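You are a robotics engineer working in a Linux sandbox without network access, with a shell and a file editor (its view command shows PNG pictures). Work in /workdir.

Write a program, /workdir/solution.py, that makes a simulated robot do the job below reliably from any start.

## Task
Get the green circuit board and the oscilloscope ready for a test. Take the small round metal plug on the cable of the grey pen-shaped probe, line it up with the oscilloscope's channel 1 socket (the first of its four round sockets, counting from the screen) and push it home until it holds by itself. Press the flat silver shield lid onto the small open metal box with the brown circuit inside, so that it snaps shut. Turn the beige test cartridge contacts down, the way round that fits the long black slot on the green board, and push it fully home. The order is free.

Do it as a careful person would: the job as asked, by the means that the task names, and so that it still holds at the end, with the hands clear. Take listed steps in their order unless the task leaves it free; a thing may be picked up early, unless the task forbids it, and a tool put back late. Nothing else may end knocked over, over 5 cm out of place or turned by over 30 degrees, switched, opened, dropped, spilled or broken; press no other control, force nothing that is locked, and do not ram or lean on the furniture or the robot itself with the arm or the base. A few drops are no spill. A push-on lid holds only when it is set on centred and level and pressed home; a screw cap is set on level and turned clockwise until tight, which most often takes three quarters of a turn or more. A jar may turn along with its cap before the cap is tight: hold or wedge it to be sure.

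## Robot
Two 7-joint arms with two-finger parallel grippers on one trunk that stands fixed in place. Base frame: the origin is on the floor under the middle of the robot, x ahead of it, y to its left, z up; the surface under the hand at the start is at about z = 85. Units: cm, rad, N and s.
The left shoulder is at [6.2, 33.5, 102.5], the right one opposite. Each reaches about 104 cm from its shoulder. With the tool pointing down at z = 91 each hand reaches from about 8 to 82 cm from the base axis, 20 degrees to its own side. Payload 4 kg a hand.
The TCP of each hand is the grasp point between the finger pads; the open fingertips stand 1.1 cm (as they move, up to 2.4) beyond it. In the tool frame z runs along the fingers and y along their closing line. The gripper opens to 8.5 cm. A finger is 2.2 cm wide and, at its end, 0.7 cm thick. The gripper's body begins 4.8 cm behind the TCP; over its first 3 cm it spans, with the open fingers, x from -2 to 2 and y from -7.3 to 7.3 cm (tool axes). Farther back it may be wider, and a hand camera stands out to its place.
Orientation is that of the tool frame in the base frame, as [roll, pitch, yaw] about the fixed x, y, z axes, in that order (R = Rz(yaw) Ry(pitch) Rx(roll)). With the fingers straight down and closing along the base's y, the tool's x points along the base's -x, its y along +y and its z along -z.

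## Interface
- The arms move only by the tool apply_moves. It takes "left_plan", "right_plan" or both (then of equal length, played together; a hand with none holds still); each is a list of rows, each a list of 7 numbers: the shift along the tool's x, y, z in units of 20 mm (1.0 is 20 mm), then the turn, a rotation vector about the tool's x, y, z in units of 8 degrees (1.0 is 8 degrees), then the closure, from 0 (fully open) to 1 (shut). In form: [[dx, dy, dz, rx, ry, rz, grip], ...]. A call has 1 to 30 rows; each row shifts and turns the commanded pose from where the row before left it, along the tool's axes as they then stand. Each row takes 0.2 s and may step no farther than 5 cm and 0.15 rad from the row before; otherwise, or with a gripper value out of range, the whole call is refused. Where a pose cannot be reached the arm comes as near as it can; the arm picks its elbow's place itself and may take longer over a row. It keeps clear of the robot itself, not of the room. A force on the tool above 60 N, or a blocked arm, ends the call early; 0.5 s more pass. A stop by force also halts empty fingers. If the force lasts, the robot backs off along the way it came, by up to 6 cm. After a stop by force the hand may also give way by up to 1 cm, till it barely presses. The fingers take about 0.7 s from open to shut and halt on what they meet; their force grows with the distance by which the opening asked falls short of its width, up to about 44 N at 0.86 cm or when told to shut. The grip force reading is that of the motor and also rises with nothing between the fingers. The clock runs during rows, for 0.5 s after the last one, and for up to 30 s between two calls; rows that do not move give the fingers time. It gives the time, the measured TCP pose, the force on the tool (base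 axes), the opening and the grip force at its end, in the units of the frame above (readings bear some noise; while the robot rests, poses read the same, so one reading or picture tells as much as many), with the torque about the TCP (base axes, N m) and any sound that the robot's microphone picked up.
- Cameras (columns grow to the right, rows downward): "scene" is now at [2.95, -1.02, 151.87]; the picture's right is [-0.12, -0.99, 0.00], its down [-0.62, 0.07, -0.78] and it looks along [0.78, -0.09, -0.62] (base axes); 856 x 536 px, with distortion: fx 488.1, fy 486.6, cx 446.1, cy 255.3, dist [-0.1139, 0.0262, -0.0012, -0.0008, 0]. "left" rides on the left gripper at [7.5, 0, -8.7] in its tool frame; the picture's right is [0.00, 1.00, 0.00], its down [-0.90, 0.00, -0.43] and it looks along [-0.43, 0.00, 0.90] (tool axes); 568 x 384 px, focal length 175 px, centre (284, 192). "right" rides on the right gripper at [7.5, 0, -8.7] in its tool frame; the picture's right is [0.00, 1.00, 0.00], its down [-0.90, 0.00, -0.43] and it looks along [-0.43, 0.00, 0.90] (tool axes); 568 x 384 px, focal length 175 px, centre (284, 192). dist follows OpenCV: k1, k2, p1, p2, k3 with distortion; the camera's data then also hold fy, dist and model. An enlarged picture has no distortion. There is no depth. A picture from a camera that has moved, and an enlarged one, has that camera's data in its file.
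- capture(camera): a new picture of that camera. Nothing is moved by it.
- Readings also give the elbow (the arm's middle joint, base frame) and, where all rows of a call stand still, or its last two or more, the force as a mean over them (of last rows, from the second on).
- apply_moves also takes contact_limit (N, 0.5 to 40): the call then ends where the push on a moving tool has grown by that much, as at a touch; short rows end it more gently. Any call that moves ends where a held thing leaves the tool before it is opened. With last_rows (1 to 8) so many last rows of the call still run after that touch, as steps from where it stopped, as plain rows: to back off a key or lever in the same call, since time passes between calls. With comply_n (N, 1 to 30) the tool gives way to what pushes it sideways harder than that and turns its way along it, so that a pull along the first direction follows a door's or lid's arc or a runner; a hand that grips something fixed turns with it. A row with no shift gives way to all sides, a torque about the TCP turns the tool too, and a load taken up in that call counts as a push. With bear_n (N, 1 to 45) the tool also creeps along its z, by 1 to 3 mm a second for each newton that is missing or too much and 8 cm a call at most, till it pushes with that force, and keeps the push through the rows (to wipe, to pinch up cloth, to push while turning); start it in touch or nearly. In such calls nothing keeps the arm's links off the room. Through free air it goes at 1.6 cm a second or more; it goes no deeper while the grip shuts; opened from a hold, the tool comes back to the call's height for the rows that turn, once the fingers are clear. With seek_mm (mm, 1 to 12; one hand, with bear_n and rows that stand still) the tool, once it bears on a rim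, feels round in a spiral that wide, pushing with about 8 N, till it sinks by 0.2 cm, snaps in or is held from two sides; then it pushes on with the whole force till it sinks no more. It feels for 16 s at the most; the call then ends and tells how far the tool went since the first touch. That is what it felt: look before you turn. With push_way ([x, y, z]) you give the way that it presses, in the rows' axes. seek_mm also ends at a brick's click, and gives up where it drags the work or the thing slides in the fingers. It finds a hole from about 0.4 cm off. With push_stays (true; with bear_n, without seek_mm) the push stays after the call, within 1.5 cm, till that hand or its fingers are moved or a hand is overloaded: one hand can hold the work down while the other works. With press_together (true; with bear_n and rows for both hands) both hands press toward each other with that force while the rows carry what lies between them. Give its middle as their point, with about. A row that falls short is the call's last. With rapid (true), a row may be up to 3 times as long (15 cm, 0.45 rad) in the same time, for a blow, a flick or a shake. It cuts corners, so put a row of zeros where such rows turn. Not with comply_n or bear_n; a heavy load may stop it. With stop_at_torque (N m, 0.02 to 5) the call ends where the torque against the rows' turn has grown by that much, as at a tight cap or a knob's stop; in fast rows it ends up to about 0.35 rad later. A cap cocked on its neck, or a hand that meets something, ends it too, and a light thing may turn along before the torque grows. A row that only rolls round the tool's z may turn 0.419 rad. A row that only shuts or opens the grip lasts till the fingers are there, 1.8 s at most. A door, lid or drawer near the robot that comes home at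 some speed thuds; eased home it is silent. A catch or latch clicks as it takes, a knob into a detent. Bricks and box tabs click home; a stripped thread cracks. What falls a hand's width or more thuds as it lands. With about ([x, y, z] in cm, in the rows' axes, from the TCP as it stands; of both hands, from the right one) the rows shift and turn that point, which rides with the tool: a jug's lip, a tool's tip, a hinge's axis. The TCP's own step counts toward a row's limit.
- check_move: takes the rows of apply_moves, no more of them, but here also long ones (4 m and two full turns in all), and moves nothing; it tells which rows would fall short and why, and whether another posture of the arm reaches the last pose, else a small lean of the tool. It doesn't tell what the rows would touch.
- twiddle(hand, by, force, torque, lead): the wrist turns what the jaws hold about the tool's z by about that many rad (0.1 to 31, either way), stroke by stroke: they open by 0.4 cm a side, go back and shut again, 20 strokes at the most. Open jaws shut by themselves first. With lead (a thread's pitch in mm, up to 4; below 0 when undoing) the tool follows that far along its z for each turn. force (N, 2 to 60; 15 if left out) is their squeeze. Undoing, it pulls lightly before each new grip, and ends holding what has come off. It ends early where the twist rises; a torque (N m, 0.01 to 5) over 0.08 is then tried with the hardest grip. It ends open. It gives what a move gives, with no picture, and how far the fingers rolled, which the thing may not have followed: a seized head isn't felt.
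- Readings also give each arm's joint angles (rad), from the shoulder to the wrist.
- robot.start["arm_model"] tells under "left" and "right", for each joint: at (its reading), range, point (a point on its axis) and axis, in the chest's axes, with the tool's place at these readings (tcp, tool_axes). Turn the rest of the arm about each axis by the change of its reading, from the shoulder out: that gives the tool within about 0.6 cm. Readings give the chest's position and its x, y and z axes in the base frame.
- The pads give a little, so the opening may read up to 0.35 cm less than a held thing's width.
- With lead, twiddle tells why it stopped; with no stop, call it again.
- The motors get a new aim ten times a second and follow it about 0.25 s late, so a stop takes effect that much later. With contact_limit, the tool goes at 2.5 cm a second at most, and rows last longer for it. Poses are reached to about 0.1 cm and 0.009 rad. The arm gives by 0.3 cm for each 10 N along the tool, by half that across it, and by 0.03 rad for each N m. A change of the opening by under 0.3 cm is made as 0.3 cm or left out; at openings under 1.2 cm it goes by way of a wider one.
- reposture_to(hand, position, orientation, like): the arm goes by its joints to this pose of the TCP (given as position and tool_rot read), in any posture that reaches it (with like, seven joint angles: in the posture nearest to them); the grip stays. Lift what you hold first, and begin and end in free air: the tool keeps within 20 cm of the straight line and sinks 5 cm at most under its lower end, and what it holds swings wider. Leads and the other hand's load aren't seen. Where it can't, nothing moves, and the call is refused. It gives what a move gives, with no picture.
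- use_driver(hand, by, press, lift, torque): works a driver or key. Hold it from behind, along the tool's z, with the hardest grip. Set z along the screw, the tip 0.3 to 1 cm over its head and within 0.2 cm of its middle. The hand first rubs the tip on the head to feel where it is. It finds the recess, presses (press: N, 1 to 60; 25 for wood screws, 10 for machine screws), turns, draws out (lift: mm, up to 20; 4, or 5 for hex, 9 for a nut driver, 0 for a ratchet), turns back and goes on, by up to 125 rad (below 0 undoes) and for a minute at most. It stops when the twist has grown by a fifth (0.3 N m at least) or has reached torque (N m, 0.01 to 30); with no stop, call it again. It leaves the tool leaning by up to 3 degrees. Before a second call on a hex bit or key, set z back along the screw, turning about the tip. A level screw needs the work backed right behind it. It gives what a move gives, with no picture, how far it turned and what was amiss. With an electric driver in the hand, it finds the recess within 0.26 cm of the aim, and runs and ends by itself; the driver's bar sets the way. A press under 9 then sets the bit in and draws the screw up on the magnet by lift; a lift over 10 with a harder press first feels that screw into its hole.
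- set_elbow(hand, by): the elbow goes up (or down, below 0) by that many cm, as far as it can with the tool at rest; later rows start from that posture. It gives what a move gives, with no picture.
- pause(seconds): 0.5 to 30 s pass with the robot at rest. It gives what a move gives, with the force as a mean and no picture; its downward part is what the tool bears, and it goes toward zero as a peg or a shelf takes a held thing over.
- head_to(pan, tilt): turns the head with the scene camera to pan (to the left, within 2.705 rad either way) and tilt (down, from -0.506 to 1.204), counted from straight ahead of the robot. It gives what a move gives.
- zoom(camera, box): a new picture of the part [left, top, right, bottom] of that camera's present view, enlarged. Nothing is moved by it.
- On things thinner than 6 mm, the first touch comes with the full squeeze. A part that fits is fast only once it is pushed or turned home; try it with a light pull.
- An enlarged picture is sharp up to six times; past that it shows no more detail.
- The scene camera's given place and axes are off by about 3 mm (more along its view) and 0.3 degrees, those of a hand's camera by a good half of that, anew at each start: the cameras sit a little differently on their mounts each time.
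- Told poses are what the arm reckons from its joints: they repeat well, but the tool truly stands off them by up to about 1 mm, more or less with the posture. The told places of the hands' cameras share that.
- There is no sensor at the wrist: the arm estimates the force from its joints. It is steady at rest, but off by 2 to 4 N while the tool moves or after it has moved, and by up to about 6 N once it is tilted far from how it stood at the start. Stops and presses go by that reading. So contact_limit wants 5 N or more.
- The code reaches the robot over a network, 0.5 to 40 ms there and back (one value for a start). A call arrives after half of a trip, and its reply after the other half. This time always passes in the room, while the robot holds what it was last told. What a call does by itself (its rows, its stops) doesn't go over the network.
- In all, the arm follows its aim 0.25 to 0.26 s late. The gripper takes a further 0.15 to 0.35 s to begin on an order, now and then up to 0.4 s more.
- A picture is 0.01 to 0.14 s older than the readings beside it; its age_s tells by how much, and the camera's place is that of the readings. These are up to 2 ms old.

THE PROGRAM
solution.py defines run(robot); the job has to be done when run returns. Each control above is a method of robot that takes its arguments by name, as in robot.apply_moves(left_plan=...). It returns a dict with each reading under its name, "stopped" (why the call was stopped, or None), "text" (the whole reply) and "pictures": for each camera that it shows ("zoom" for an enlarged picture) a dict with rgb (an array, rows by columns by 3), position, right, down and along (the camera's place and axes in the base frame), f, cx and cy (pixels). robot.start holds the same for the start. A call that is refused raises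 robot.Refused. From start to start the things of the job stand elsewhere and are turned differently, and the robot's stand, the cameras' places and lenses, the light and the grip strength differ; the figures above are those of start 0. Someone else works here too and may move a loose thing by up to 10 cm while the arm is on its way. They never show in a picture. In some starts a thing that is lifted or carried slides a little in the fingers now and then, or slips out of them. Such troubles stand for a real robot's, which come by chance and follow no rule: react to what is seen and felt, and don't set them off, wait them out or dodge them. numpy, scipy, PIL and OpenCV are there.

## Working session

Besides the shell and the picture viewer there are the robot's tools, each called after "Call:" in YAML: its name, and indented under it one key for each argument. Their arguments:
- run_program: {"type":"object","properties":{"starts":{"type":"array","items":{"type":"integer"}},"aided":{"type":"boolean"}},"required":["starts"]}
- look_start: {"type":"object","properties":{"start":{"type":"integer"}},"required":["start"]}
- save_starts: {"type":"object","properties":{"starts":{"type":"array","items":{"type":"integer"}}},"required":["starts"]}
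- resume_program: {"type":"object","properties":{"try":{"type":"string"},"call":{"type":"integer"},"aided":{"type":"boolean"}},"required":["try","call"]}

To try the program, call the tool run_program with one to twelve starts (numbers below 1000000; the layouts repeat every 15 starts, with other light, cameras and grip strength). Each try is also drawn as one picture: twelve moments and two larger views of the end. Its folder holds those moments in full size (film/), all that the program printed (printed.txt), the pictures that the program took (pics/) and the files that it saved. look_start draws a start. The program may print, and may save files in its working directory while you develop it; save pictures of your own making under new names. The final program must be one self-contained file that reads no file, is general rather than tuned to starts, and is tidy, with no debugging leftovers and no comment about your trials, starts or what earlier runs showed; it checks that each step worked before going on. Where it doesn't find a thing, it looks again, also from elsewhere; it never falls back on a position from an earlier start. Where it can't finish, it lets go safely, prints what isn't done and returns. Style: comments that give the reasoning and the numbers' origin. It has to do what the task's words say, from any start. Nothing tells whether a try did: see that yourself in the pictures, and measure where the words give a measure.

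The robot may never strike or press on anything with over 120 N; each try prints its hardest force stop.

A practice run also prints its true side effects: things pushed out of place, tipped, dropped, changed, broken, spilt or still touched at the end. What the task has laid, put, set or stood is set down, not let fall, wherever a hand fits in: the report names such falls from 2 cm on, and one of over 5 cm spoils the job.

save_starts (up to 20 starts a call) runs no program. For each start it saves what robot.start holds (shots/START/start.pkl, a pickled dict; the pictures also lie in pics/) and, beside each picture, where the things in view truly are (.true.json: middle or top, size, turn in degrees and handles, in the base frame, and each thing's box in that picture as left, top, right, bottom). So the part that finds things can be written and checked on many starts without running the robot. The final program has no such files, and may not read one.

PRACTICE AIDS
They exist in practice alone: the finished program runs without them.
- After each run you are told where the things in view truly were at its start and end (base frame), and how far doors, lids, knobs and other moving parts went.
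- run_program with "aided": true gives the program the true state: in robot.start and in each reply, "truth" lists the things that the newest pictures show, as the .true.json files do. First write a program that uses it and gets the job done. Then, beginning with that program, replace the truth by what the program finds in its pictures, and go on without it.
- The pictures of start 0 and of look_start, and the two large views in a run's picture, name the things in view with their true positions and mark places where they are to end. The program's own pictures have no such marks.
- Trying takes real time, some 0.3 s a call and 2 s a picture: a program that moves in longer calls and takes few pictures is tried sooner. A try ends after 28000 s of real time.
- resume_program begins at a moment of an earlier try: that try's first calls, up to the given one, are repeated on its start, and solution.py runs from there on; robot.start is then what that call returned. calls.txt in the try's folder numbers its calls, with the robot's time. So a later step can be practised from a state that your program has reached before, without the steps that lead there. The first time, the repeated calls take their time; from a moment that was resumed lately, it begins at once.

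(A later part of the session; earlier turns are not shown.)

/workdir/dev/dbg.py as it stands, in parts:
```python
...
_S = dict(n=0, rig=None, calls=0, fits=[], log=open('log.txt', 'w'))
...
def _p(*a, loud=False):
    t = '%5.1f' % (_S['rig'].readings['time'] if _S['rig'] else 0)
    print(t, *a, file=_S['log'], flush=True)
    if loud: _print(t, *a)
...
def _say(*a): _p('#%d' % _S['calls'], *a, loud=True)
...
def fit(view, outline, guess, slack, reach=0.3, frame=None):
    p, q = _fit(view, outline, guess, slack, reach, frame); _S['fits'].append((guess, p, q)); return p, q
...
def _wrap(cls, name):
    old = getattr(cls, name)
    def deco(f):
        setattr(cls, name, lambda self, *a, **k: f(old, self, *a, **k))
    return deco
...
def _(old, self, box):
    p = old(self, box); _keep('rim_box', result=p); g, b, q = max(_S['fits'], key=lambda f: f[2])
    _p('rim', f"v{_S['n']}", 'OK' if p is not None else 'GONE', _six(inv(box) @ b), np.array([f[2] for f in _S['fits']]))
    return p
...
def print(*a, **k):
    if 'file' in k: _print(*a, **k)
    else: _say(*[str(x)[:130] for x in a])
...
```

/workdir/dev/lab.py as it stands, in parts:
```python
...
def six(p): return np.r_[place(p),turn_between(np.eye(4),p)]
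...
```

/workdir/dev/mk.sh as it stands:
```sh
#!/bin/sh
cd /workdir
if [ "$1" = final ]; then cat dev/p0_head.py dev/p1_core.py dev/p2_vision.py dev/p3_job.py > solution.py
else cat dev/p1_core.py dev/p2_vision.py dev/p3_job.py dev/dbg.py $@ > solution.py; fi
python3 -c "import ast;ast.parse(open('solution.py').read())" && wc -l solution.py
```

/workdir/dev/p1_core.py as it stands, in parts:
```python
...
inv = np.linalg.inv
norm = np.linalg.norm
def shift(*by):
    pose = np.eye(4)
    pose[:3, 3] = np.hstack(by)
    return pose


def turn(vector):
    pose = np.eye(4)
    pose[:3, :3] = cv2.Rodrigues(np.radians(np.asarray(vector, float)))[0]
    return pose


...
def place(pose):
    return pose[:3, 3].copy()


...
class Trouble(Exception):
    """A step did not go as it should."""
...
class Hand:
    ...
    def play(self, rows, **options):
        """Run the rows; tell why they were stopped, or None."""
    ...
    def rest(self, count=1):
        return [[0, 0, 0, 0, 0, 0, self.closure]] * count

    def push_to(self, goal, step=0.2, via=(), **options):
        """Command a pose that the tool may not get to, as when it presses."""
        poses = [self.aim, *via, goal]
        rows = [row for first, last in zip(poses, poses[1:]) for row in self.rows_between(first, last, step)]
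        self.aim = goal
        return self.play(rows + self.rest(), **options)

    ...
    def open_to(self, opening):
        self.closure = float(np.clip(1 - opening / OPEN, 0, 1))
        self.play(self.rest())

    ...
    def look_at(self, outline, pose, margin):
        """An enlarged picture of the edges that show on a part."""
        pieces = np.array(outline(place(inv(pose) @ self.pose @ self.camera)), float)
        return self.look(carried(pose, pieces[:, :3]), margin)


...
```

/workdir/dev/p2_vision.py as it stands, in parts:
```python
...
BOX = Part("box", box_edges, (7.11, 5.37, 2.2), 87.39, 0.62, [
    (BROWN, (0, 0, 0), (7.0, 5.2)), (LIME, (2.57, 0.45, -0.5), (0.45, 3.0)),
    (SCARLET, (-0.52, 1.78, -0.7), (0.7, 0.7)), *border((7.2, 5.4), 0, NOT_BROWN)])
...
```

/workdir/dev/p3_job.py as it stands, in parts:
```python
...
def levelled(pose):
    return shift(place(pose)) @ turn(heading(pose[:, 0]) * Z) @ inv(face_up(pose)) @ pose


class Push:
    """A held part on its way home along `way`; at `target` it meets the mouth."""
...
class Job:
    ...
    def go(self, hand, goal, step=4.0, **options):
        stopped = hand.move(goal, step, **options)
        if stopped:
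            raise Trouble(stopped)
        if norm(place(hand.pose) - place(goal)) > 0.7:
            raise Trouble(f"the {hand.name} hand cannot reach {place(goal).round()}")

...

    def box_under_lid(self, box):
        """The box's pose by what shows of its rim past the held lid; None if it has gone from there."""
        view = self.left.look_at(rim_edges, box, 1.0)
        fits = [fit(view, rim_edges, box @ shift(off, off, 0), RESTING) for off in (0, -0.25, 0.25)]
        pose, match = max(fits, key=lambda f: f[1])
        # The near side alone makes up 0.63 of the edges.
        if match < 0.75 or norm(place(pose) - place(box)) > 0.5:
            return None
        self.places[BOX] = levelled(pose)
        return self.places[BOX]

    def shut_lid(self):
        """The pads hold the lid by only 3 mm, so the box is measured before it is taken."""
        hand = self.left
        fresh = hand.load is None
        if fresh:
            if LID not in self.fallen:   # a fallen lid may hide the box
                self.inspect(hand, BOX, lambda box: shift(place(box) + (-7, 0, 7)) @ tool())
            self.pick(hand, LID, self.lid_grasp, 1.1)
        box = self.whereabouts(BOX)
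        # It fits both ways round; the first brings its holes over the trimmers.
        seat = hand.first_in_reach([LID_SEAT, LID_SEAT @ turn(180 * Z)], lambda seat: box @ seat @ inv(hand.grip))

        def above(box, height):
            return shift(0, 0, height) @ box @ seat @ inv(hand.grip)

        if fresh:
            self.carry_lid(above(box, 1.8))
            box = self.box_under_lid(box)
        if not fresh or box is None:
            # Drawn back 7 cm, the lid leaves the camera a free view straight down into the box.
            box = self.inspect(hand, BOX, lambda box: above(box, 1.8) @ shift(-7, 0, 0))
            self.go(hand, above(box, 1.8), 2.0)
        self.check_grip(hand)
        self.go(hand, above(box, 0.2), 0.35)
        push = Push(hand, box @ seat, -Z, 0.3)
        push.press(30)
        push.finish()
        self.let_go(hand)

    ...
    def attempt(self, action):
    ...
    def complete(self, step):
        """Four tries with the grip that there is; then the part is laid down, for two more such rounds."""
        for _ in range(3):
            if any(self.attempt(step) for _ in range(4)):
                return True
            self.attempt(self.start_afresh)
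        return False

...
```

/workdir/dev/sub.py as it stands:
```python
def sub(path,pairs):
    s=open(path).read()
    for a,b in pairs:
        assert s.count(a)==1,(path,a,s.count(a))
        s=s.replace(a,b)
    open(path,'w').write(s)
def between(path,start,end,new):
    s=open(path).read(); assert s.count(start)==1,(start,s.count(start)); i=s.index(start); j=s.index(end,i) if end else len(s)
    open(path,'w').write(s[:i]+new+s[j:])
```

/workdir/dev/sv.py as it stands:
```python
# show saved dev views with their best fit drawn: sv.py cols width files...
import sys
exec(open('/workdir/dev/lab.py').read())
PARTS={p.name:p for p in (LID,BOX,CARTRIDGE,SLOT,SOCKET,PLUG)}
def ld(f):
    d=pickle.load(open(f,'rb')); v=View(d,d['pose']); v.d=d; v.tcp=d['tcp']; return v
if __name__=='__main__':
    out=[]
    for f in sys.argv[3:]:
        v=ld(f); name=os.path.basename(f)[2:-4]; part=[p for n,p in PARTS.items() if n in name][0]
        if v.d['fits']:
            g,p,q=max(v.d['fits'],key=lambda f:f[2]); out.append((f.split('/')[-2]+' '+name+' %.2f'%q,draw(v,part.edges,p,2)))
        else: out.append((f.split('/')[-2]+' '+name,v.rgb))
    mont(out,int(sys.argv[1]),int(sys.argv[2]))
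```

```bash
cd /workdir; python3 - <<'E'
exec(open('dev/sub.py').read())
between('dev/p3_job.py','    def box_under_lid(self, box):','    def shut_lid','''    def box_under_lid(self, box):
        """The box's pose by what shows of its rim past the held lid; None if it has gone from there.

        A fall may have nudged it. The near side alone makes up 0.63 of the edges.
        """
        view = self.left.look_at(rim_edges, box, 1.0)
        for off in (0, -0.25, 0.25):
            pose, match = fit(view, rim_edges, box @ shift(off, off, 0), RESTING)
            if match > 0.8 and (abs(place(pose) - place(box)) < (0.5, 0.5, 0.2)).all():
                self.places[BOX] = levelled(pose)
                return self.places[BOX]
        return None

''')
sub('dev/p3_job.py',[("the first brings its holes over the trimmers","the first brings its holes nearest to the trimmers"),
("""        self.go(hand, above(box, 0.2), 0.35)
        push = Push(hand, box @ seat, -Z, 0.3)
""","""        self.go(hand, above(box, 0.35), 0.35)
        push = Push(hand, box @ seat, -Z, 0.3)
        hand.push_to(above(box, -0.1))
""")])
sub('dev/dbg.py',[("g, b, q = max(_S['fits'], key=lambda f: f[2])\n    _p('rim'","g, b, q = _S['fits'][-1]\n    _p('rim'")])
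E
cat > dev/n7.py <<'E'
exec(open('/workdir/dev/sv.py').read().split("if __name__")[0])
RESTING = (1, 1, 0.3, 0.2, 0.2, 10); rng=np.random.default_rng(1)
def under(view,box):
    for off in (0, -0.25, 0.25):
        pose, match = fit(view, rim_edges, box @ shift(off, off, 0), RESTING)
        if match > 0.8 and (abs(place(pose) - place(box)) < (0.5, 0.5, 0.2)).all(): return pose
tot=[];far=[]
for f in sorted(glob.glob('/workdir/runs/028_start*/v_*_rim_box.pkl')):
    v=ld(f); box=v.d['fits'][0][0]; ref=under(v,box)
    e=[]
    for k in range(12):
        p=under(v,ref@shift(np.r_[rng.uniform(-.3,.3,2),0])@turn(rng.uniform(-3,3)*Z)); e.append(-1 if p is None else norm((place(p)-place(ref))[:2]))
    fa=[under(v,ref@shift(np.r_[rng.uniform(-2,2,2),0])@turn(rng.uniform(-3,3)*Z)) for k in range(12)]
    far+=[p is not None and norm(place(p)-place(ref))>.1 for p in fa]
    print(f[14:],six(inv(box)@ref)[[0,1,2,5]],np.round(e,2)); tot+=e
tot=np.array(tot); print((tot<0).mean(),(tot>.1).mean(),np.mean(far))
E
python3 dev/n7.py
cat > dev/inj2.py <<'E'

# ---- dev: staged lid drops
import os
_N = int(os.getcwd().split('start')[-1]) if 'start' in os.getcwd() else -1
_PLAN = {0: (4.7, .5, 5), 1: (-4.6, 1, -10), 2: (0, 4.2, 0), 3: (0, -3.3, 15), 4: (5.5, 0, 0), 5: (-3.5, 3.2, 40),
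         6: (4.3, 0, 0), 7: (1.5, -1, 20), 8: (0, -3.1, 0), 9: (4, -3, 45), 10: (0, 3.6, 0), 11: (0, 4.5, 0), 12: (2, 3, -30), 13: (0, -4.6, 0), 14: (0, 0, 0)}
_I = _PLAN[_N % 15]; _S['done'] = False
@_wrap(Job, 'box_under_lid')
def _(old, self, box):
    if not _S['done']:
        hand = self.left
        self.go(hand, hand.aim @ hand.grip @ shift(_I[0], _I[1], 0) @ turn(_I[2] * Z) @ inv(hand.grip))
        _S['done'] = True; _say('STAGED DROP', _I, place(hand.pose))
        hand.open_to(hand.width + 1); hand.play(hand.rest(3)); hand.slipped = True
        raise Trouble('staged drop')
    return old(self, box)
def _run(robot):
    job = Job(robot); job.attempt(job.get_ready)
    _say('result', job.complete(job.shut_lid))
    job.attempt(job.get_clear)
E
sh dev/mk.sh dev/inj2.py
```

```text
028_start60/v_08_rim_box.pkl [0.056 0.066 0.034 0.034] [ 0. -1.  0.  0.  0.  0.  0.  0.  0.  0.  0.  0.]
028_start61/v_08_rim_box.pkl [-0.061  0.081  0.042  0.059] [ 0.  0.  0.  0. -1.  0.  0.  0.  0.  0.  0.  0.]
028_start62/v_08_rim_box.pkl [ 0.049  0.026  0.036 -0.139] [0.   0.   0.26 0.   0.   0.26 0.   0.   0.   0.   0.   0.  ]
028_start64/v_08_rim_box.pkl [ 0.031  0.048 -0.012 -0.182] [0. 0. 0. 0. 0. 0. 0. 0. 0. 0. 0. 0.]
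028_start66/v_20_rim_box.pkl [ 0.047 -0.015  0.05   0.177] [ 0.  0.  0.  0.  0.  0.  0.  0.  0.  0.  0. -1.]
028_start67/v_08_rim_box.pkl [-0.076  0.021  0.024 -0.059] [ 0. -1.  0.  0.  0.  0.  0.  0.  0.  0. -1. -1.]
028_start68/v_14_rim_box.pkl [-0.035 -0.009  0.026 -0.102] [0. 0. 0. 0. 0. 0. 0. 0. 0. 0. 0. 0.]
028_start69/v_08_rim_box.pkl [ 0.05  -0.02   0.058 -0.067] [ 0.  0.  0.  0.  0.  0.  0.  0.  0.  0.  0. -1.]
028_start71/v_14_rim_box.pkl [-0.04   0.039 -0.022  0.023] [ 0.  0.  0.  0. -1.  0. -1.  0.  0.  0.  0.  0.]
028_start71/v_20_rim_box.pkl [-0.06  -0.027  0.016  0.024] [0. 0. 0. 0. 0. 0. 0. 0. 0. 0. 0. 0.]
028_start78/v_08_rim_box.pkl [-0.003  0.076 -0.003 -0.133] [0.   0.   0.   0.   0.   0.44 0.   0.   0.   0.44 0.   0.  ]
028_start80/v_11_rim_box.pkl [0.002 0.125 0.033 0.03 ] [-1. -1.  0.  0.  0.  0.  0.  0.  0.  0.  0.  0.]
028_start85/v_09_rim_box.pkl [-0.009  0.008  0.061 -0.102] [ 0.  0.  0.  0.  0.  0.  0. -1.  0.  0.  0.  0.]
0.07692307692307693 0.02564102564102564 0.03205128205128205
1411 solution.py
```

Call:
run_program:
  starts: [60,61,62,63,64,66,68,69,71,72,79,85]

```text
start 60: the program ran to its end; ended at 166 s after 105 calls; force stops 0; side effects: none; picture: runs/029_start60/film.png
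truly, at the start (base frame, cm): probe plug middle [71.3, -54.0, 85.7], turned -90.0 degrees; oscilloscope middle [96.7, 7.8, 94.3], turned -90.0 degrees; modulator box middle [64.5, 37.0, 86.4], turned -173.0 degrees; circuit board middle [57.8, 4.2, 86.3], turned -84.0 degrees; scrap tin middle [48.5, -14.0, 87.0], turned -90.0 degrees; board power switch middle [47.0, 10.9, 87.3], slid to 0.0 (shut 0.0, open 0.5)
truly, at the end (base frame, cm): probe plug middle [71.3, -54.0, 85.7], turned -90.0 degrees; oscilloscope middle [96.7, 7.8, 94.3], turned -90.0 degrees; modulator box middle [64.4, 37.0, 86.4], turned -173.0 degrees; circuit board middle [57.8, 4.2, 86.3], turned -84.0 degrees; shield lid middle [64.4, 37.3, 87.5], turned -173.0 degrees; power connector middle [64.7, 25.2, 86.2], turned 109.0 degrees; pulled capacitor middle [57.8, 22.3, 85.5], turned -127.0 degrees; pulled capacitor middle [56.0, 19.9, 85.5], turned -56.0 degrees; grid mat middle [68.0, 24.5, 85.1], turned -90.0 degrees; wire middle [60.9, 19.7, 85.6]; wire middle [61.0, 18.7, 85.6]; wire middle [61.2, 18.9, 85.4]; wire middle [61.7, 18.6, 85.4]; pulled capacitor middle [57.1, 17.3, 85.5], turned 129.0 degrees; supply lead middle [69.7, 54.0, 85.5]; supply lead plug middle [79.5, 40.1, 86.1], turned 180.0 degrees
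truly, parts that move: board power switch slides from 0 (shut) to 5 (open) mm: 0 at the start, 0 to 0 on the way, 0 at the end; channel switch slides from 0 (shut) to 4 (open) mm: -0 at the start, -0 to -0 on the way, 0 at the end; output button slides from 0 (shut) to 2 (open) mm: -0 at the start, -0 to -0 on the way, -0 at the end
 54.4 #36 STAGED DROP (4.7, 0.5, 5) [68.96 38.4  90.94]
 56.4 #38 Trouble: staged drop.
118.3 #71 Trouble: stopped in row 5 (left hand): the held thing left the tool; the commanded pose is now the measured one.
160.3 #101 result True

start 61: the program ran to its end; ended at 136 s after 88 calls; force stops 0; side effects: none; picture: runs/029_start61/film.png
truly, at the start (base frame, cm): probe plug middle [71.3, -54.0, 85.7], turned -90.0 degrees; oscilloscope middle [96.7, 7.8, 94.3], turned -90.0 degrees; modulator box middle [52.3, 31.7, 86.4], turned 60.0 degrees; circuit board middle [66.7, 5.6, 86.3], turned -90.0 degrees; scrap tin middle [48.5, -14.0, 87.0], turned -90.0 degrees; reset button middle [56.5, -1.7, 86.7], slid to -0.0 (shut 0.0, open 0.2)
truly, at the end (base frame, cm): probe plug middle [71.3, -54.0, 85.7], turned -90.0 degrees; oscilloscope middle [96.7, 7.8, 94.3], turned -90.0 degrees; modulator box middle [52.4, 31.8, 86.4], turned 60.0 degrees; circuit board middle [66.7, 5.6, 86.3], turned -90.0 degrees; shield lid middle [52.6, 31.7, 87.5], turned 60.0 degrees; pulled capacitor middle [56.0, 19.9, 85.5], turned -56.0 degrees; pulled capacitor middle [57.8, 22.3, 85.5], turned -127.0 degrees; pulled capacitor middle [54.6, 16.8, 85.5], turned 105.0 degrees; pulled capacitor middle [57.1, 17.3, 85.5], turned 129.0 degrees; board power switch middle [56.6, 13.3, 87.3], slid to 0.0 (shut 0.0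, open 0.5); grid mat middle [68.0, 24.5, 85.1], turned -90.0 degrees; new carbon filter middle [34.0, -63.8, 85.6], turned 0.0 degrees; wire middle [71.3, 20.7, 85.4]; wire middle [71.4, 19.7, 85.4]; wire middle [71.6, 19.9, 85.4]; wire middle [72.0, 19.5, 85.4]
truly, parts that move: reset button slides from 0 (shut) to 2 (open) mm: -0 at the start, -0 to -0 on the way, -0 at the end; channel switch slides from 0 (shut) to 4 (open) mm: 0 at the start, 0 to 0 on the way, 0 at the end; board power switch slides from 0 (shut) to 5 (open) mm: 0 at the start, 0 to 0 on the way, 0 at the end; output button slides from 0 (shut) to 2 (open) mm: -0 at the start, -0 to -0 on the way, -0 at the end
 57.0 #38 STAGED DROP (-4.6, 1, -10) [55.57 35.08 90.84]
 59.2 #40 Trouble: staged drop.
129.9 #84 result True

start 62: the program ran to its end; ended at 147 s after 89 calls; force stops 0; side effects: none; picture: runs/029_start62/film.png
truly, at the start (base frame, cm): probe plug middle [71.3, -59.0, 85.7], turned -90.0 degrees; oscilloscope middle [96.7, 2.8, 94.3], turned -90.0 degrees; modulator box middle [63.5, 29.4, 86.4], turned -178.0 degrees; circuit board middle [66.7, 0.6, 86.3], turned -90.0 degrees; scrap tin middle [48.5, -19.0, 87.0], turned -90.0 degrees
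truly, at the end (base frame, cm): probe plug middle [71.3, -59.0, 85.7], turned -90.0 degrees; oscilloscope middle [96.7, 2.8, 94.3], turned -90.0 degrees; modulator box middle [63.6, 29.5, 86.4], turned -178.0 degrees; circuit board middle [66.7, 0.6, 86.3], turned -90.0 degrees; shield lid middle [63.6, 29.7, 87.5], turned -178.0 degrees; channel switch middle [63.5, 27.0, 86.5], slid to 0.0 (shut 0.0, open 0.4); grid mat middle [68.0, 19.5, 85.1], turned -90.0 degrees; board power switch middle [56.6, 8.3, 87.3], slid to 0.0 (shut 0.0, open 0.5); wire middle [71.3, 15.7, 85.4]; power connector middle [75.7, 20.8, 86.2], turned 103.0 degrees; wire middle [71.4, 14.7, 85.4]; wire middle [71.6, 14.9, 85.4]; wire middle [72.0, 14.5, 85.4]; supply lead middle [69.7, 49.0, 85.5]; supply lead plug middle [79.5, 35.1, 86.1], turned 180.0 degrees; new carbon filter middle [34.0, -68.8, 85.6], turned 0.0 degrees
truly, parts that move: channel switch slides from 0 (shut) to 4 (open) mm: 0 at the start, 0 to 0 on the way, 0 at the end; board power switch slides from 0 (shut) to 5 (open) mm: 0 at the start, 0 to 0 on the way, 0 at the end; output button slides from 0 (shut) to 2 (open) mm: -0 at the start, -0 to -0 on the way, -0 at the end
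 57.5 #38 STAGED DROP (0, 4.2, 0) [63.32 33.69 90.92]
 59.6 #40 Trouble: staged drop.
141.3 #85 result True

start 63: the program ran to its end; ended at 279 s after 166 calls; force stops 0; side effects: none; picture: runs/029_start63/film.png
truly, at the start (base frame, cm): probe plug middle [71.3, -54.0, 85.7], turned -90.0 degrees; oscilloscope middle [96.7, 7.8, 94.3], turned -90.0 degrees; modulator box middle [48.9, 9.5, 86.4], turned 100.0 degrees; circuit board middle [66.7, 5.6, 86.3], turned -90.0 degrees; scrap tin middle [48.5, -14.0, 87.0], turned -90.0 degrees; reset button middle [56.5, -1.7, 86.7], slid to -0.0 (shut 0.0, open 0.2); board power switch middle [56.6, 13.3, 87.3], slid to 0.0 (shut 0.0, open 0.5); pulled capacitor middle [56.0, 19.9, 85.5], turned -56.0 degrees
truly, at the end (base frame, cm): probe plug middle [71.3, -54.0, 85.7], turned -90.0 degrees; oscilloscope middle [96.7, 7.8, 94.3], turned -90.0 degrees; modulator box middle [48.9, 9.6, 86.4], turned 99.0 degrees; circuit board middle [66.7, 5.6, 86.3], turned -90.0 degrees; shield lid middle [49.2, 9.6, 87.5], turned 100.0 degrees; board power switch middle [56.6, 13.3, 87.3], slid to 0.0 (shut 0.0, open 0.5); pulled capacitor middle [54.6, 16.8, 85.5], turned 105.0 degrees; pulled capacitor middle [57.1, 17.3, 85.5], turned 129.0 degrees; reset button middle [56.5, -1.7, 86.7], slid to -0.0 (shut 0.0, open 0.2); pulled capacitor middle [56.0, 19.9, 85.5], turned -56.0 degrees; pulled capacitor middle [60.0, 17.5, 85.5], turned -154.0 degrees; pulled capacitor middle [59.8, 19.8, 85.5], turned -178.0 degrees; scrap tin middle [48.5, -14.0, 87.0], turned -90.0 degrees; new carbon filter middle [34.0, -63.8, 85.6], turned 0.0 degrees; grid mat middle [68.0, 24.5, 85.1],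 turned -90.0 degrees; power connector middle [75.7, 25.8, 86.2], turned 103.0 degrees
truly, parts that move: reset button slides from 0 (shut) to 2 (open) mm: -0 at the start, -0 to -0 on the way, -0 at the end; board power switch slides from 0 (shut) to 5 (open) mm: 0 at the start, 0 to 0 on the way, 0 at the end; channel switch slides from 0 (shut) to 4 (open) mm: 0 at the start, 0 to 0 on the way, 0 at the end; output button slides from 0 (shut) to 2 (open) mm: -0 at the start, -0 to -0 on the way, -0 at the end; oscilloscope power button slides from 0 (shut) to 2 (open) mm: -0 at the start, -0 to -0 on the way, -0 at the end
 59.9 #38 Trouble: stopped in row 15 (left hand): the held thing left the tool; the commanded pose is now the measured one.
 93.4 #58 Trouble: the left hand missed the lid.
127.0 #77 STAGED DROP (0, -3.3, 15) [46.05  8.92 91.48]
129.3 #79 Trouble: staged drop.
195.2 #113 Trouble: stopped in row 10 (left hand): the held thing left the tool; the commanded pose is now the measured one.
231.4 #133 Trouble: the left hand missed the lid.
273.0 #162 result True

start 64: the program ran to its end; ended at 147 s after 88 calls; force stops 0; side effects: none; picture: runs/029_start64/film.png
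truly, at the start (base frame, cm): probe plug middle [71.3, -54.0, 85.7], turned -90.0 degrees; oscilloscope middle [96.7, 7.8, 94.3], turned -90.0 degrees; modulator box middle [47.4, 6.1, 86.4], turned 178.0 degrees; circuit board middle [75.7, 7.9, 86.3], turned 6.0 degrees; scrap tin middle [48.5, -14.0, 87.0], turned -90.0 degrees; power connector middle [54.7, 14.6, 86.2], turned -161.0 degrees
truly, at the end (base frame, cm): probe plug middle [71.3, -54.0, 85.7], turned -90.0 degrees; oscilloscope middle [96.7, 7.8, 94.3], turned -90.0 degrees; modulator box middle [47.4, 6.1, 86.4], turned 178.0 degrees; circuit board middle [75.7, 7.9, 86.3], turned 6.0 degrees; shield lid middle [47.4, 6.4, 87.5], turned 178.0 degrees; power connector middle [54.7, 14.6, 86.2], turned -161.0 degrees; pulled capacitor middle [56.0, 19.9, 85.5], turned -56.0 degrees; scrap tin middle [48.5, -14.0, 87.0], turned -90.0 degrees; pulled capacitor middle [57.8, 22.3, 85.5], turned -127.0 degrees; pulled capacitor middle [59.8, 19.8, 85.5], turned -178.0 degrees; pulled capacitor middle [60.2, 22.0, 85.5], turned -131.0 degrees; new carbon filter middle [34.0, -63.8, 85.6], turned 0.0 degrees; grid mat middle [68.0, 24.5, 85.1], turned -90.0 degrees; iron cord middle [69.6, -16.9, 87.2]
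truly, parts that move: channel switch slides from 0 (shut) to 4 (open) mm: -0 at the start, -0 to -0 on the way, 0 at the end; output button slides from 0 (shut) to 2 (open) mm: -0 at the start, -0 to -0 on the way, -0 at the end; voltage dial turns from 0 (shut) to 270 (open) degrees: 0 at the start, 0 to 0 on the way, 0 at the end; board power switch slides from 0 (shut) to 5 (open) mm: 0 at the start, 0 to 0 on the way, 0 at the end
 63.5 #39 STAGED DROP (5.5, 0, 0) [52.87  6.36 90.91]
 65.5 #41 Trouble: staged drop.
141.5 #84 result True

start 66: the program ran to its end; ended at 164 s after 107 calls; force stops 0; side effects: none; picture: runs/029_start66/film.png
truly, at the start (base frame, cm): probe plug middle [71.3, -54.0, 85.7], turned -90.0 degrees; oscilloscope middle [96.7, 7.8, 94.3], turned -90.0 degrees; modulator box middle [63.5, 26.3, 86.4], turned 177.0 degrees; circuit board middle [66.7, 5.6, 86.3], turned -90.0 degrees; scrap tin middle [48.5, -14.0, 87.0], turned -90.0 degrees; reset button middle [56.5, -1.7, 86.7], slid to -0.0 (shut 0.0, open 0.2); pulled capacitor middle [54.6, 16.8, 85.5], turned 105.0 degrees; board power switch middle [56.6, 13.3, 87.3], slid to 0.0 (shut 0.0, open 0.5); pulled capacitor middle [56.0, 19.9, 85.5], turned -56.0 degrees
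truly, at the end (base frame, cm): probe plug middle [71.3, -54.0, 85.7], turned -90.0 degrees; oscilloscope middle [96.7, 7.8, 94.3], turned -90.0 degrees; modulator box middle [63.5, 26.3, 86.4], turned 177.0 degrees; circuit board middle [66.7, 5.6, 86.3], turned -90.0 degrees; shield lid middle [63.5, 26.6, 87.5], turned 177.0 degrees; pulled capacitor middle [57.8, 22.3, 85.5], turned -127.0 degrees; pulled capacitor middle [56.0, 19.9, 85.5], turned -56.0 degrees; pulled capacitor middle [60.2, 22.0, 85.5], turned -131.0 degrees; pulled capacitor middle [59.8, 19.8, 85.5], turned -178.0 degrees; pulled capacitor middle [57.1, 17.3, 85.5], turned 129.0 degrees; pulled capacitor middle [54.6, 16.8, 85.5], turned 105.0 degrees; pulled capacitor middle [60.0, 17.5, 85.5], turned -154.0 degrees; board power switch middle [56.6, 13.3, 87.3], slid to 0.0 (shut 0.0, open 0.5); grid mat middle [68.0, 24.5, 85.1], turned -90.0 degrees; wire middle [71.3, 20.7, 85.4]; wire middle [71.4, 19.7, 85.4]
truly, parts that move: reset button slides from 0 (shut) to 2 (open) mm: -0 at the start, -0 to -0 on the way, -0 at the end; board power switch slides from 0 (shut) to 5 (open) mm: 0 at the start, 0 to 0 on the way, 0 at the end; channel switch slides from 0 (shut) to 4 (open) mm: 0 at the start, 0 to 0 on the way, -0 at the end
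 55.5 #38 STAGED DROP (4.3, 0, 0) [67.69 26.37 90.75]
 58.1 #40 Trouble: staged drop.
116.8 #73 Trouble: stopped in row 4 (left hand): the held thing left the tool; the commanded pose is now the measured one.
158.1 #103 result True

start 68: the program ran to its end; ended at 205 s after 123 calls; force stops 0; side effects: none; picture: runs/029_start68/film.png
truly, at the start (base frame, cm): probe plug middle [71.3, -64.0, 85.7], turned -90.0 degrees; oscilloscope middle [96.6, -2.2, 94.3], turned -90.0 degrees; modulator box middle [47.7, 23.2, 86.4], turned 67.0 degrees; circuit board middle [66.7, -4.4, 86.3], turned -90.0 degrees; scrap tin middle [48.5, -24.0, 87.0], turned -90.0 degrees
truly, at the end (base frame, cm): probe plug middle [71.3, -64.0, 85.7], turned -90.0 degrees; oscilloscope middle [96.6, -2.2, 94.3], turned -90.0 degrees; modulator box middle [47.8, 23.2, 86.4], turned 67.0 degrees; circuit board middle [66.7, -4.4, 86.3], turned -90.0 degrees; shield lid middle [48.0, 23.1, 87.5], turned 67.0 degrees; board power switch middle [56.6, 3.3, 87.3], slid to 0.0 (shut 0.0, open 0.5); grid mat middle [68.0, 14.5, 85.1], turned -90.0 degrees; new carbon filter middle [34.0, -73.8, 85.6], turned 0.0 degrees; wire middle [71.3, 10.7, 85.4]; wire middle [71.3, 9.7, 85.4]; wire middle [71.6, 9.9, 85.4]; wire middle [72.0, 9.5, 85.4]; power connector middle [75.7, 15.8, 86.2], turned 103.0 degrees; supply lead middle [69.7, 44.0, 85.5]; meter probe middle [63.1, 56.3, 85.5], turned 0.0 degrees; supply lead plug middle [79.5, 30.1, 86.1], turned 180.0 degrees
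truly, parts that move: channel switch slides from 0 (shut) to 4 (open) mm: 0 at the start, 0 to 0 on the way, 0 at the end; reset button slides from 0 (shut) to 2 (open) mm: -0 at the start, -0 to -0 on the way, -0 at the end; board power switch slides from 0 (shut) to 5 (open) mm: 0 at the start, 0 to 0 on the way, 0 at the end
 56.8 #38 Trouble: stopped in row 13 (left hand): the held thing left the tool; the commanded pose is now the measured one.
120.0 #74 STAGED DROP (0, -3.1, 0) [45.08 24.31 90.95]
122.2 #76 Trouble: staged drop.
199.2 #119 result True

start 69: the program ran to its end; ended at 135 s after 86 calls; force stops 0; side effects: none; picture: runs/029_start69/film.png
truly, at the start (base frame, cm): probe plug middle [71.3, -54.0, 85.7], turned -90.0 degrees; oscilloscope middle [96.7, 7.8, 94.3], turned -90.0 degrees; modulator box middle [65.1, 37.3, 86.4], turned -142.0 degrees; circuit board middle [66.7, 5.6, 86.3], turned -90.0 degrees; scrap tin middle [48.5, -14.0, 87.0], turned -90.0 degrees; board power switch middle [56.6, 13.3, 87.3], slid to 0.0 (shut 0.0, open 0.5)
truly, at the end (base frame, cm): probe plug middle [71.3, -54.0, 85.7], turned -90.0 degrees; oscilloscope middle [96.7, 7.8, 94.3], turned -90.0 degrees; modulator box middle [65.1, 37.3, 86.4], turned -142.0 degrees; circuit board middle [66.7, 5.6, 86.3], turned -90.0 degrees; shield lid middle [64.9, 37.5, 87.5], turned -142.0 degrees; pulled capacitor middle [57.8, 22.3, 85.5], turned -127.0 degrees; pulled capacitor middle [60.2, 22.0, 85.5], turned -131.0 degrees; pulled capacitor middle [56.0, 19.9, 85.5], turned -56.0 degrees; grid mat middle [68.0, 24.5, 85.1], turned -90.0 degrees; pulled capacitor middle [57.1, 17.3, 85.5], turned 129.0 degrees; pulled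 capacitor middle [54.6, 16.8, 85.5], turned 105.0 degrees; supply lead middle [69.7, 54.0, 85.5]; power connector middle [75.7, 25.8, 86.2], turned 103.0 degrees; wire middle [71.3, 20.7, 85.4]; supply lead plug middle [79.5, 40.1, 86.1], turned 180.0 degrees; board power switch middle [56.6, 13.3, 87.3], slid to 0.0 (shut 0.0, open 0.5)
truly, parts that move: board power switch slides from 0 (shut) to 5 (open) mm: 0 at the start, 0 to 0 on the way, 0 at the end; channel switch slides from 0 (shut) to 4 (open) mm: 0 at the start, 0 to 0 on the way, 0 at the end; output button slides from 0 (shut) to 2 (open) mm: -0 at the start, -0 to -0 on the way, -0 at the end
 53.5 #36 STAGED DROP (4, -3, 45) [69.9  37.53 90.92]
 55.7 #38 Trouble: staged drop.
129.6 #82 result True

start 71: the program ran to its end; ended at 169 s after 108 calls; force stops 0; side effects: none; picture: runs/029_start71/film.png
truly, at the start (base frame, cm): probe plug middle [71.3, -49.0, 85.7], turned -90.0 degrees; oscilloscope middle [96.7, 12.8, 94.3], turned -90.0 degrees; modulator box middle [52.2, 29.8, 86.4], turned 14.0 degrees; circuit board middle [69.8, 8.7, 86.3], turned -89.0 degrees; scrap tin middle [48.5, -9.0, 87.0], turned -90.0 degrees
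truly, at the end (base frame, cm): probe plug middle [71.3, -49.0, 85.7], turned -90.0 degrees; oscilloscope middle [96.7, 12.8, 94.3], turned -90.0 degrees; modulator box middle [52.2, 29.8, 86.4], turned 14.0 degrees; circuit board middle [69.8, 8.7, 86.3], turned -89.0 degrees; shield lid middle [52.3, 29.5, 87.5], turned 13.0 degrees; channel switch middle [51.8, 32.2, 86.5], slid to 0.0 (shut 0.0, open 0.4); pulled capacitor middle [56.0, 24.9, 85.5], turned -56.0 degrees; pulled capacitor middle [57.8, 27.3, 85.5], turned -127.0 degrees; pulled capacitor middle [57.1, 22.3, 85.5], turned 129.0 degrees; pulled capacitor middle [59.8, 24.8, 85.5], turned -178.0 degrees; board power switch middle [59.6, 16.2, 87.3], slid to 0.0 (shut 0.0, open 0.5); grid mat middle [68.0, 29.5, 85.1], turned -90.0 degrees; new carbon filter middle [34.0, -58.8, 85.6], turned 0.0 degrees; wire middle [74.2, 23.9, 85.4]; wire middle [74.2, 22.9, 85.4]; wire middle [74.5, 23.1, 85.4]
truly, parts that move: channel switch slides from 0 (shut) to 4 (open) mm: 0 at the start, 0 to 0 on the way, 0 at the end; board power switch slides from 0 (shut) to 5 (open) mm: 0 at the start, 0 to 0 on the way, 0 at the end; output button slides from 0 (shut) to 2 (open) mm: -0 at the start, -0 to -0 on the way, -0 at the end
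 56.8 #39 Trouble: stopped in row 9 (left hand): the held thing left the tool; the commanded pose is now the measured one.
 92.4 #59 STAGED DROP (0, 4.5, 0) [53.46 25.01 90.79]
 94.6 #61 Trouble: staged drop.
162.9 #104 result True

start 72: the program ran to its end; ended at 218 s after 127 calls; force stops 0; side effects: none; picture: runs/029_start72/film.png
truly, at the start (base frame, cm): probe plug middle [71.3, -54.0, 85.7], turned -90.0 degrees; oscilloscope middle [96.7, 7.8, 94.3], turned -90.0 degrees; modulator box middle [56.5, 33.9, 86.4], turned -31.0 degrees; circuit board middle [66.7, 5.6, 86.3], turned -90.0 degrees; scrap tin middle [48.5, -14.0, 87.0], turned -90.0 degrees; board power switch middle [56.6, 13.3, 87.3], slid to 0.0 (shut 0.0, open 0.5)
truly, at the end (base frame, cm): probe plug middle [71.3, -54.0, 85.7], turned -90.0 degrees; oscilloscope middle [96.7, 7.8, 94.3], turned -90.0 degrees; modulator box middle [56.5, 33.9, 86.4], turned -31.0 degrees; circuit board middle [66.7, 5.6, 86.3], turned -90.0 degrees; shield lid middle [56.4, 33.7, 87.5], turned -31.0 degrees; channel switch middle [58.0, 35.9, 86.5], slid to 0.0 (shut 0.0, open 0.4); board power switch middle [56.6, 13.3, 87.3], slid to 0.0 (shut 0.0, open 0.5); grid mat middle [68.0, 24.5, 85.1], turned -90.0 degrees; wire middle [71.3, 20.7, 85.4]; wire middle [71.4, 19.7, 85.4]; wire middle [71.6, 19.9, 85.4]; wire middle [72.0, 19.5, 85.4]; power connector middle [75.7, 25.8, 86.2], turned 103.0 degrees; new carbon filter middle [34.0, -63.8, 85.6], turned 0.0 degrees; supply lead middle [69.7, 54.0, 85.5]; supply lead plug middle [79.5, 40.1, 86.1], turned 180.0 degrees
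truly, parts that move: board power switch slides from 0 (shut) to 5 (open) mm: 0 at the start, 0 to 0 on the way, 0 at the end; channel switch slides from 0 (shut) to 4 (open) mm: 0 at the start, 0 to 0 on the way, 0 at the end; output button slides from 0 (shut) to 2 (open) mm: -0 at the start, -0 to -0 on the way, -0 at the end
 54.7 #37 Trouble: stopped in row 12 (left hand): the held thing left the tool; the commanded pose is now the measured one.
 95.6 #57 Trouble: stopped in row 5 (left hand): the held thing left the tool; the commanded pose is now the measured one.
136.7 #77 STAGED DROP (2, 3, -30) [53.1  32.16 90.7 ]
139.0 #79 Trouble: staged drop.
211.6 #123 result True

start 79: the program ran to its end; ended at 175 s after 112 calls; force stops 0; side effects: none; picture: runs/029_start79/film.png
truly, at the start (base frame, cm): probe plug middle [71.3, -54.0, 85.7], turned -90.0 degrees; oscilloscope middle [96.7, 7.8, 94.3], turned -90.0 degrees; modulator box middle [47.4, 6.1, 86.4], turned 178.0 degrees; circuit board middle [75.7, 7.9, 86.3], turned 6.0 degrees; scrap tin middle [48.5, -14.0, 87.0], turned -90.0 degrees; power connector middle [54.7, 14.6, 86.2], turned -161.0 degrees
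truly, at the end (base frame, cm): probe plug middle [71.3, -54.0, 85.7], turned -90.0 degrees; oscilloscope middle [96.7, 7.8, 94.3], turned -90.0 degrees; modulator box middle [47.4, 6.1, 86.4], turned 177.0 degrees; circuit board middle [75.7, 7.9, 86.3], turned 6.0 degrees; shield lid middle [47.4, 6.4, 87.5], turned 177.0 degrees; power connector middle [54.7, 14.6, 86.2], turned -161.0 degrees; pulled capacitor middle [56.0, 19.9, 85.5], turned -56.0 degrees; scrap tin middle [48.5, -14.0, 87.0], turned -90.0 degrees; pulled capacitor middle [57.8, 22.3, 85.5], turned -127.0 degrees; new carbon filter middle [34.0, -63.8, 85.6], turned 0.0 degrees; grid mat middle [68.0, 24.5, 85.1], turned -90.0 degrees; iron cord middle [69.6, -16.9, 87.2]
truly, parts that move: channel switch slides from 0 (shut) to 4 (open) mm: -0 at the start, -0 to -0 on the way, -0 at the end; output button slides from 0 (shut) to 2 (open) mm: -0 at the start, -0 to -0 on the way, -0 at the end; extractor switch turns from 0 (shut) to 24 (open) degrees: -0 at the start, -0 to -0 on the way, -0 at the end; voltage dial turns from 0 (shut) to 270 (open) degrees: 0 at the start, 0 to 0 on the way, 0 at the end; volts knob turns from 0 (shut) to 270 (open) degrees: 0 at the start, 0 to 0 on the way, 0 at the end; board power switch slides from 0 (shut) to 5 (open) mm: 0 at the start, 0 to 0 on the way, 0 at the end
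 63.4 #41 STAGED DROP (5.5, 0, 0) [52.85  6.2  90.8 ]
 65.7 #43 Trouble: staged drop.
126.5 #76 Trouble: stopped in row 11 (left hand): the held thing left the tool; the commanded pose is now the measured one.
169.7 #108 result True

start 85: the program ran to its end; ended at 131 s after 95 calls; force stops 0; side effects: none; picture: runs/029_start85/film.png
truly, at the start (base frame, cm): probe plug middle [71.3, -49.0, 85.7], turned -90.0 degrees; oscilloscope middle [96.7, 12.8, 94.3], turned -90.0 degrees; modulator box middle [63.7, 36.0, 86.4], turned 104.0 degrees; circuit board middle [66.7, 10.6, 86.3], turned -90.0 degrees; scrap tin middle [48.5, -9.0, 87.0], turned -90.0 degrees; board power switch middle [56.6, 18.3, 87.3], slid to 0.0 (shut 0.0, open 0.5)
truly, at the end (base frame, cm): probe plug middle [71.3, -49.0, 85.7], turned -90.0 degrees; oscilloscope middle [96.7, 12.8, 94.3], turned -90.0 degrees; modulator box middle [63.8, 36.0, 86.4], turned 104.0 degrees; circuit board middle [66.7, 10.6, 86.3], turned -90.0 degrees; shield lid middle [64.1, 36.1, 87.5], turned -76.0 degrees; channel switch middle [61.4, 35.6, 86.5], slid to 0.0 (shut 0.0, open 0.4); pulled capacitor middle [57.8, 27.3, 85.5], turned -127.0 degrees; pulled capacitor middle [60.2, 27.0, 85.5], turned -131.0 degrees; pulled capacitor middle [56.0, 24.9, 85.5], turned -56.0 degrees; pulled capacitor middle [59.8, 24.8, 85.5], turned -178.0 degrees; grid mat middle [68.0, 29.5, 85.1], turned -90.0 degrees; pulled capacitor middle [57.1, 22.3, 85.5], turned 129.0 degrees; pulled capacitor middle [54.6, 21.8, 85.5], turned 105.0 degrees; board power switch middle [56.6, 18.3, 87.3], slid to 0.0 (shut 0.0, open 0.5); wire middle [71.3, 25.7, 85.4]; wire middle [71.4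, 24.7, 85.4]
truly, parts that move: board power switch slides from 0 (shut) to 5 (open) mm: 0 at the start, 0 to 0 on the way, 0 at the end; channel switch slides from 0 (shut) to 4 (open) mm: 0 at the start, 0 to 0 on the way, 0 at the end; output button slides from 0 (shut) to 2 (open) mm: -0 at the start, -0 to -0 on the way, -0 at the end; oscilloscope power button slides from 0 (shut) to 2 (open) mm: -0 at the start, -0 to -0 on the way, -0 at the end
 55.5 #40 STAGED DROP (0, 3.6, 0) [60.51 35.32 90.87]
 57.8 #42 Trouble: staged drop.
 83.4 #59 Trouble: stopped in row 5 (left hand): the held thing left the tool; the commanded pose is now the measured one.
124.9 #91 result True
```

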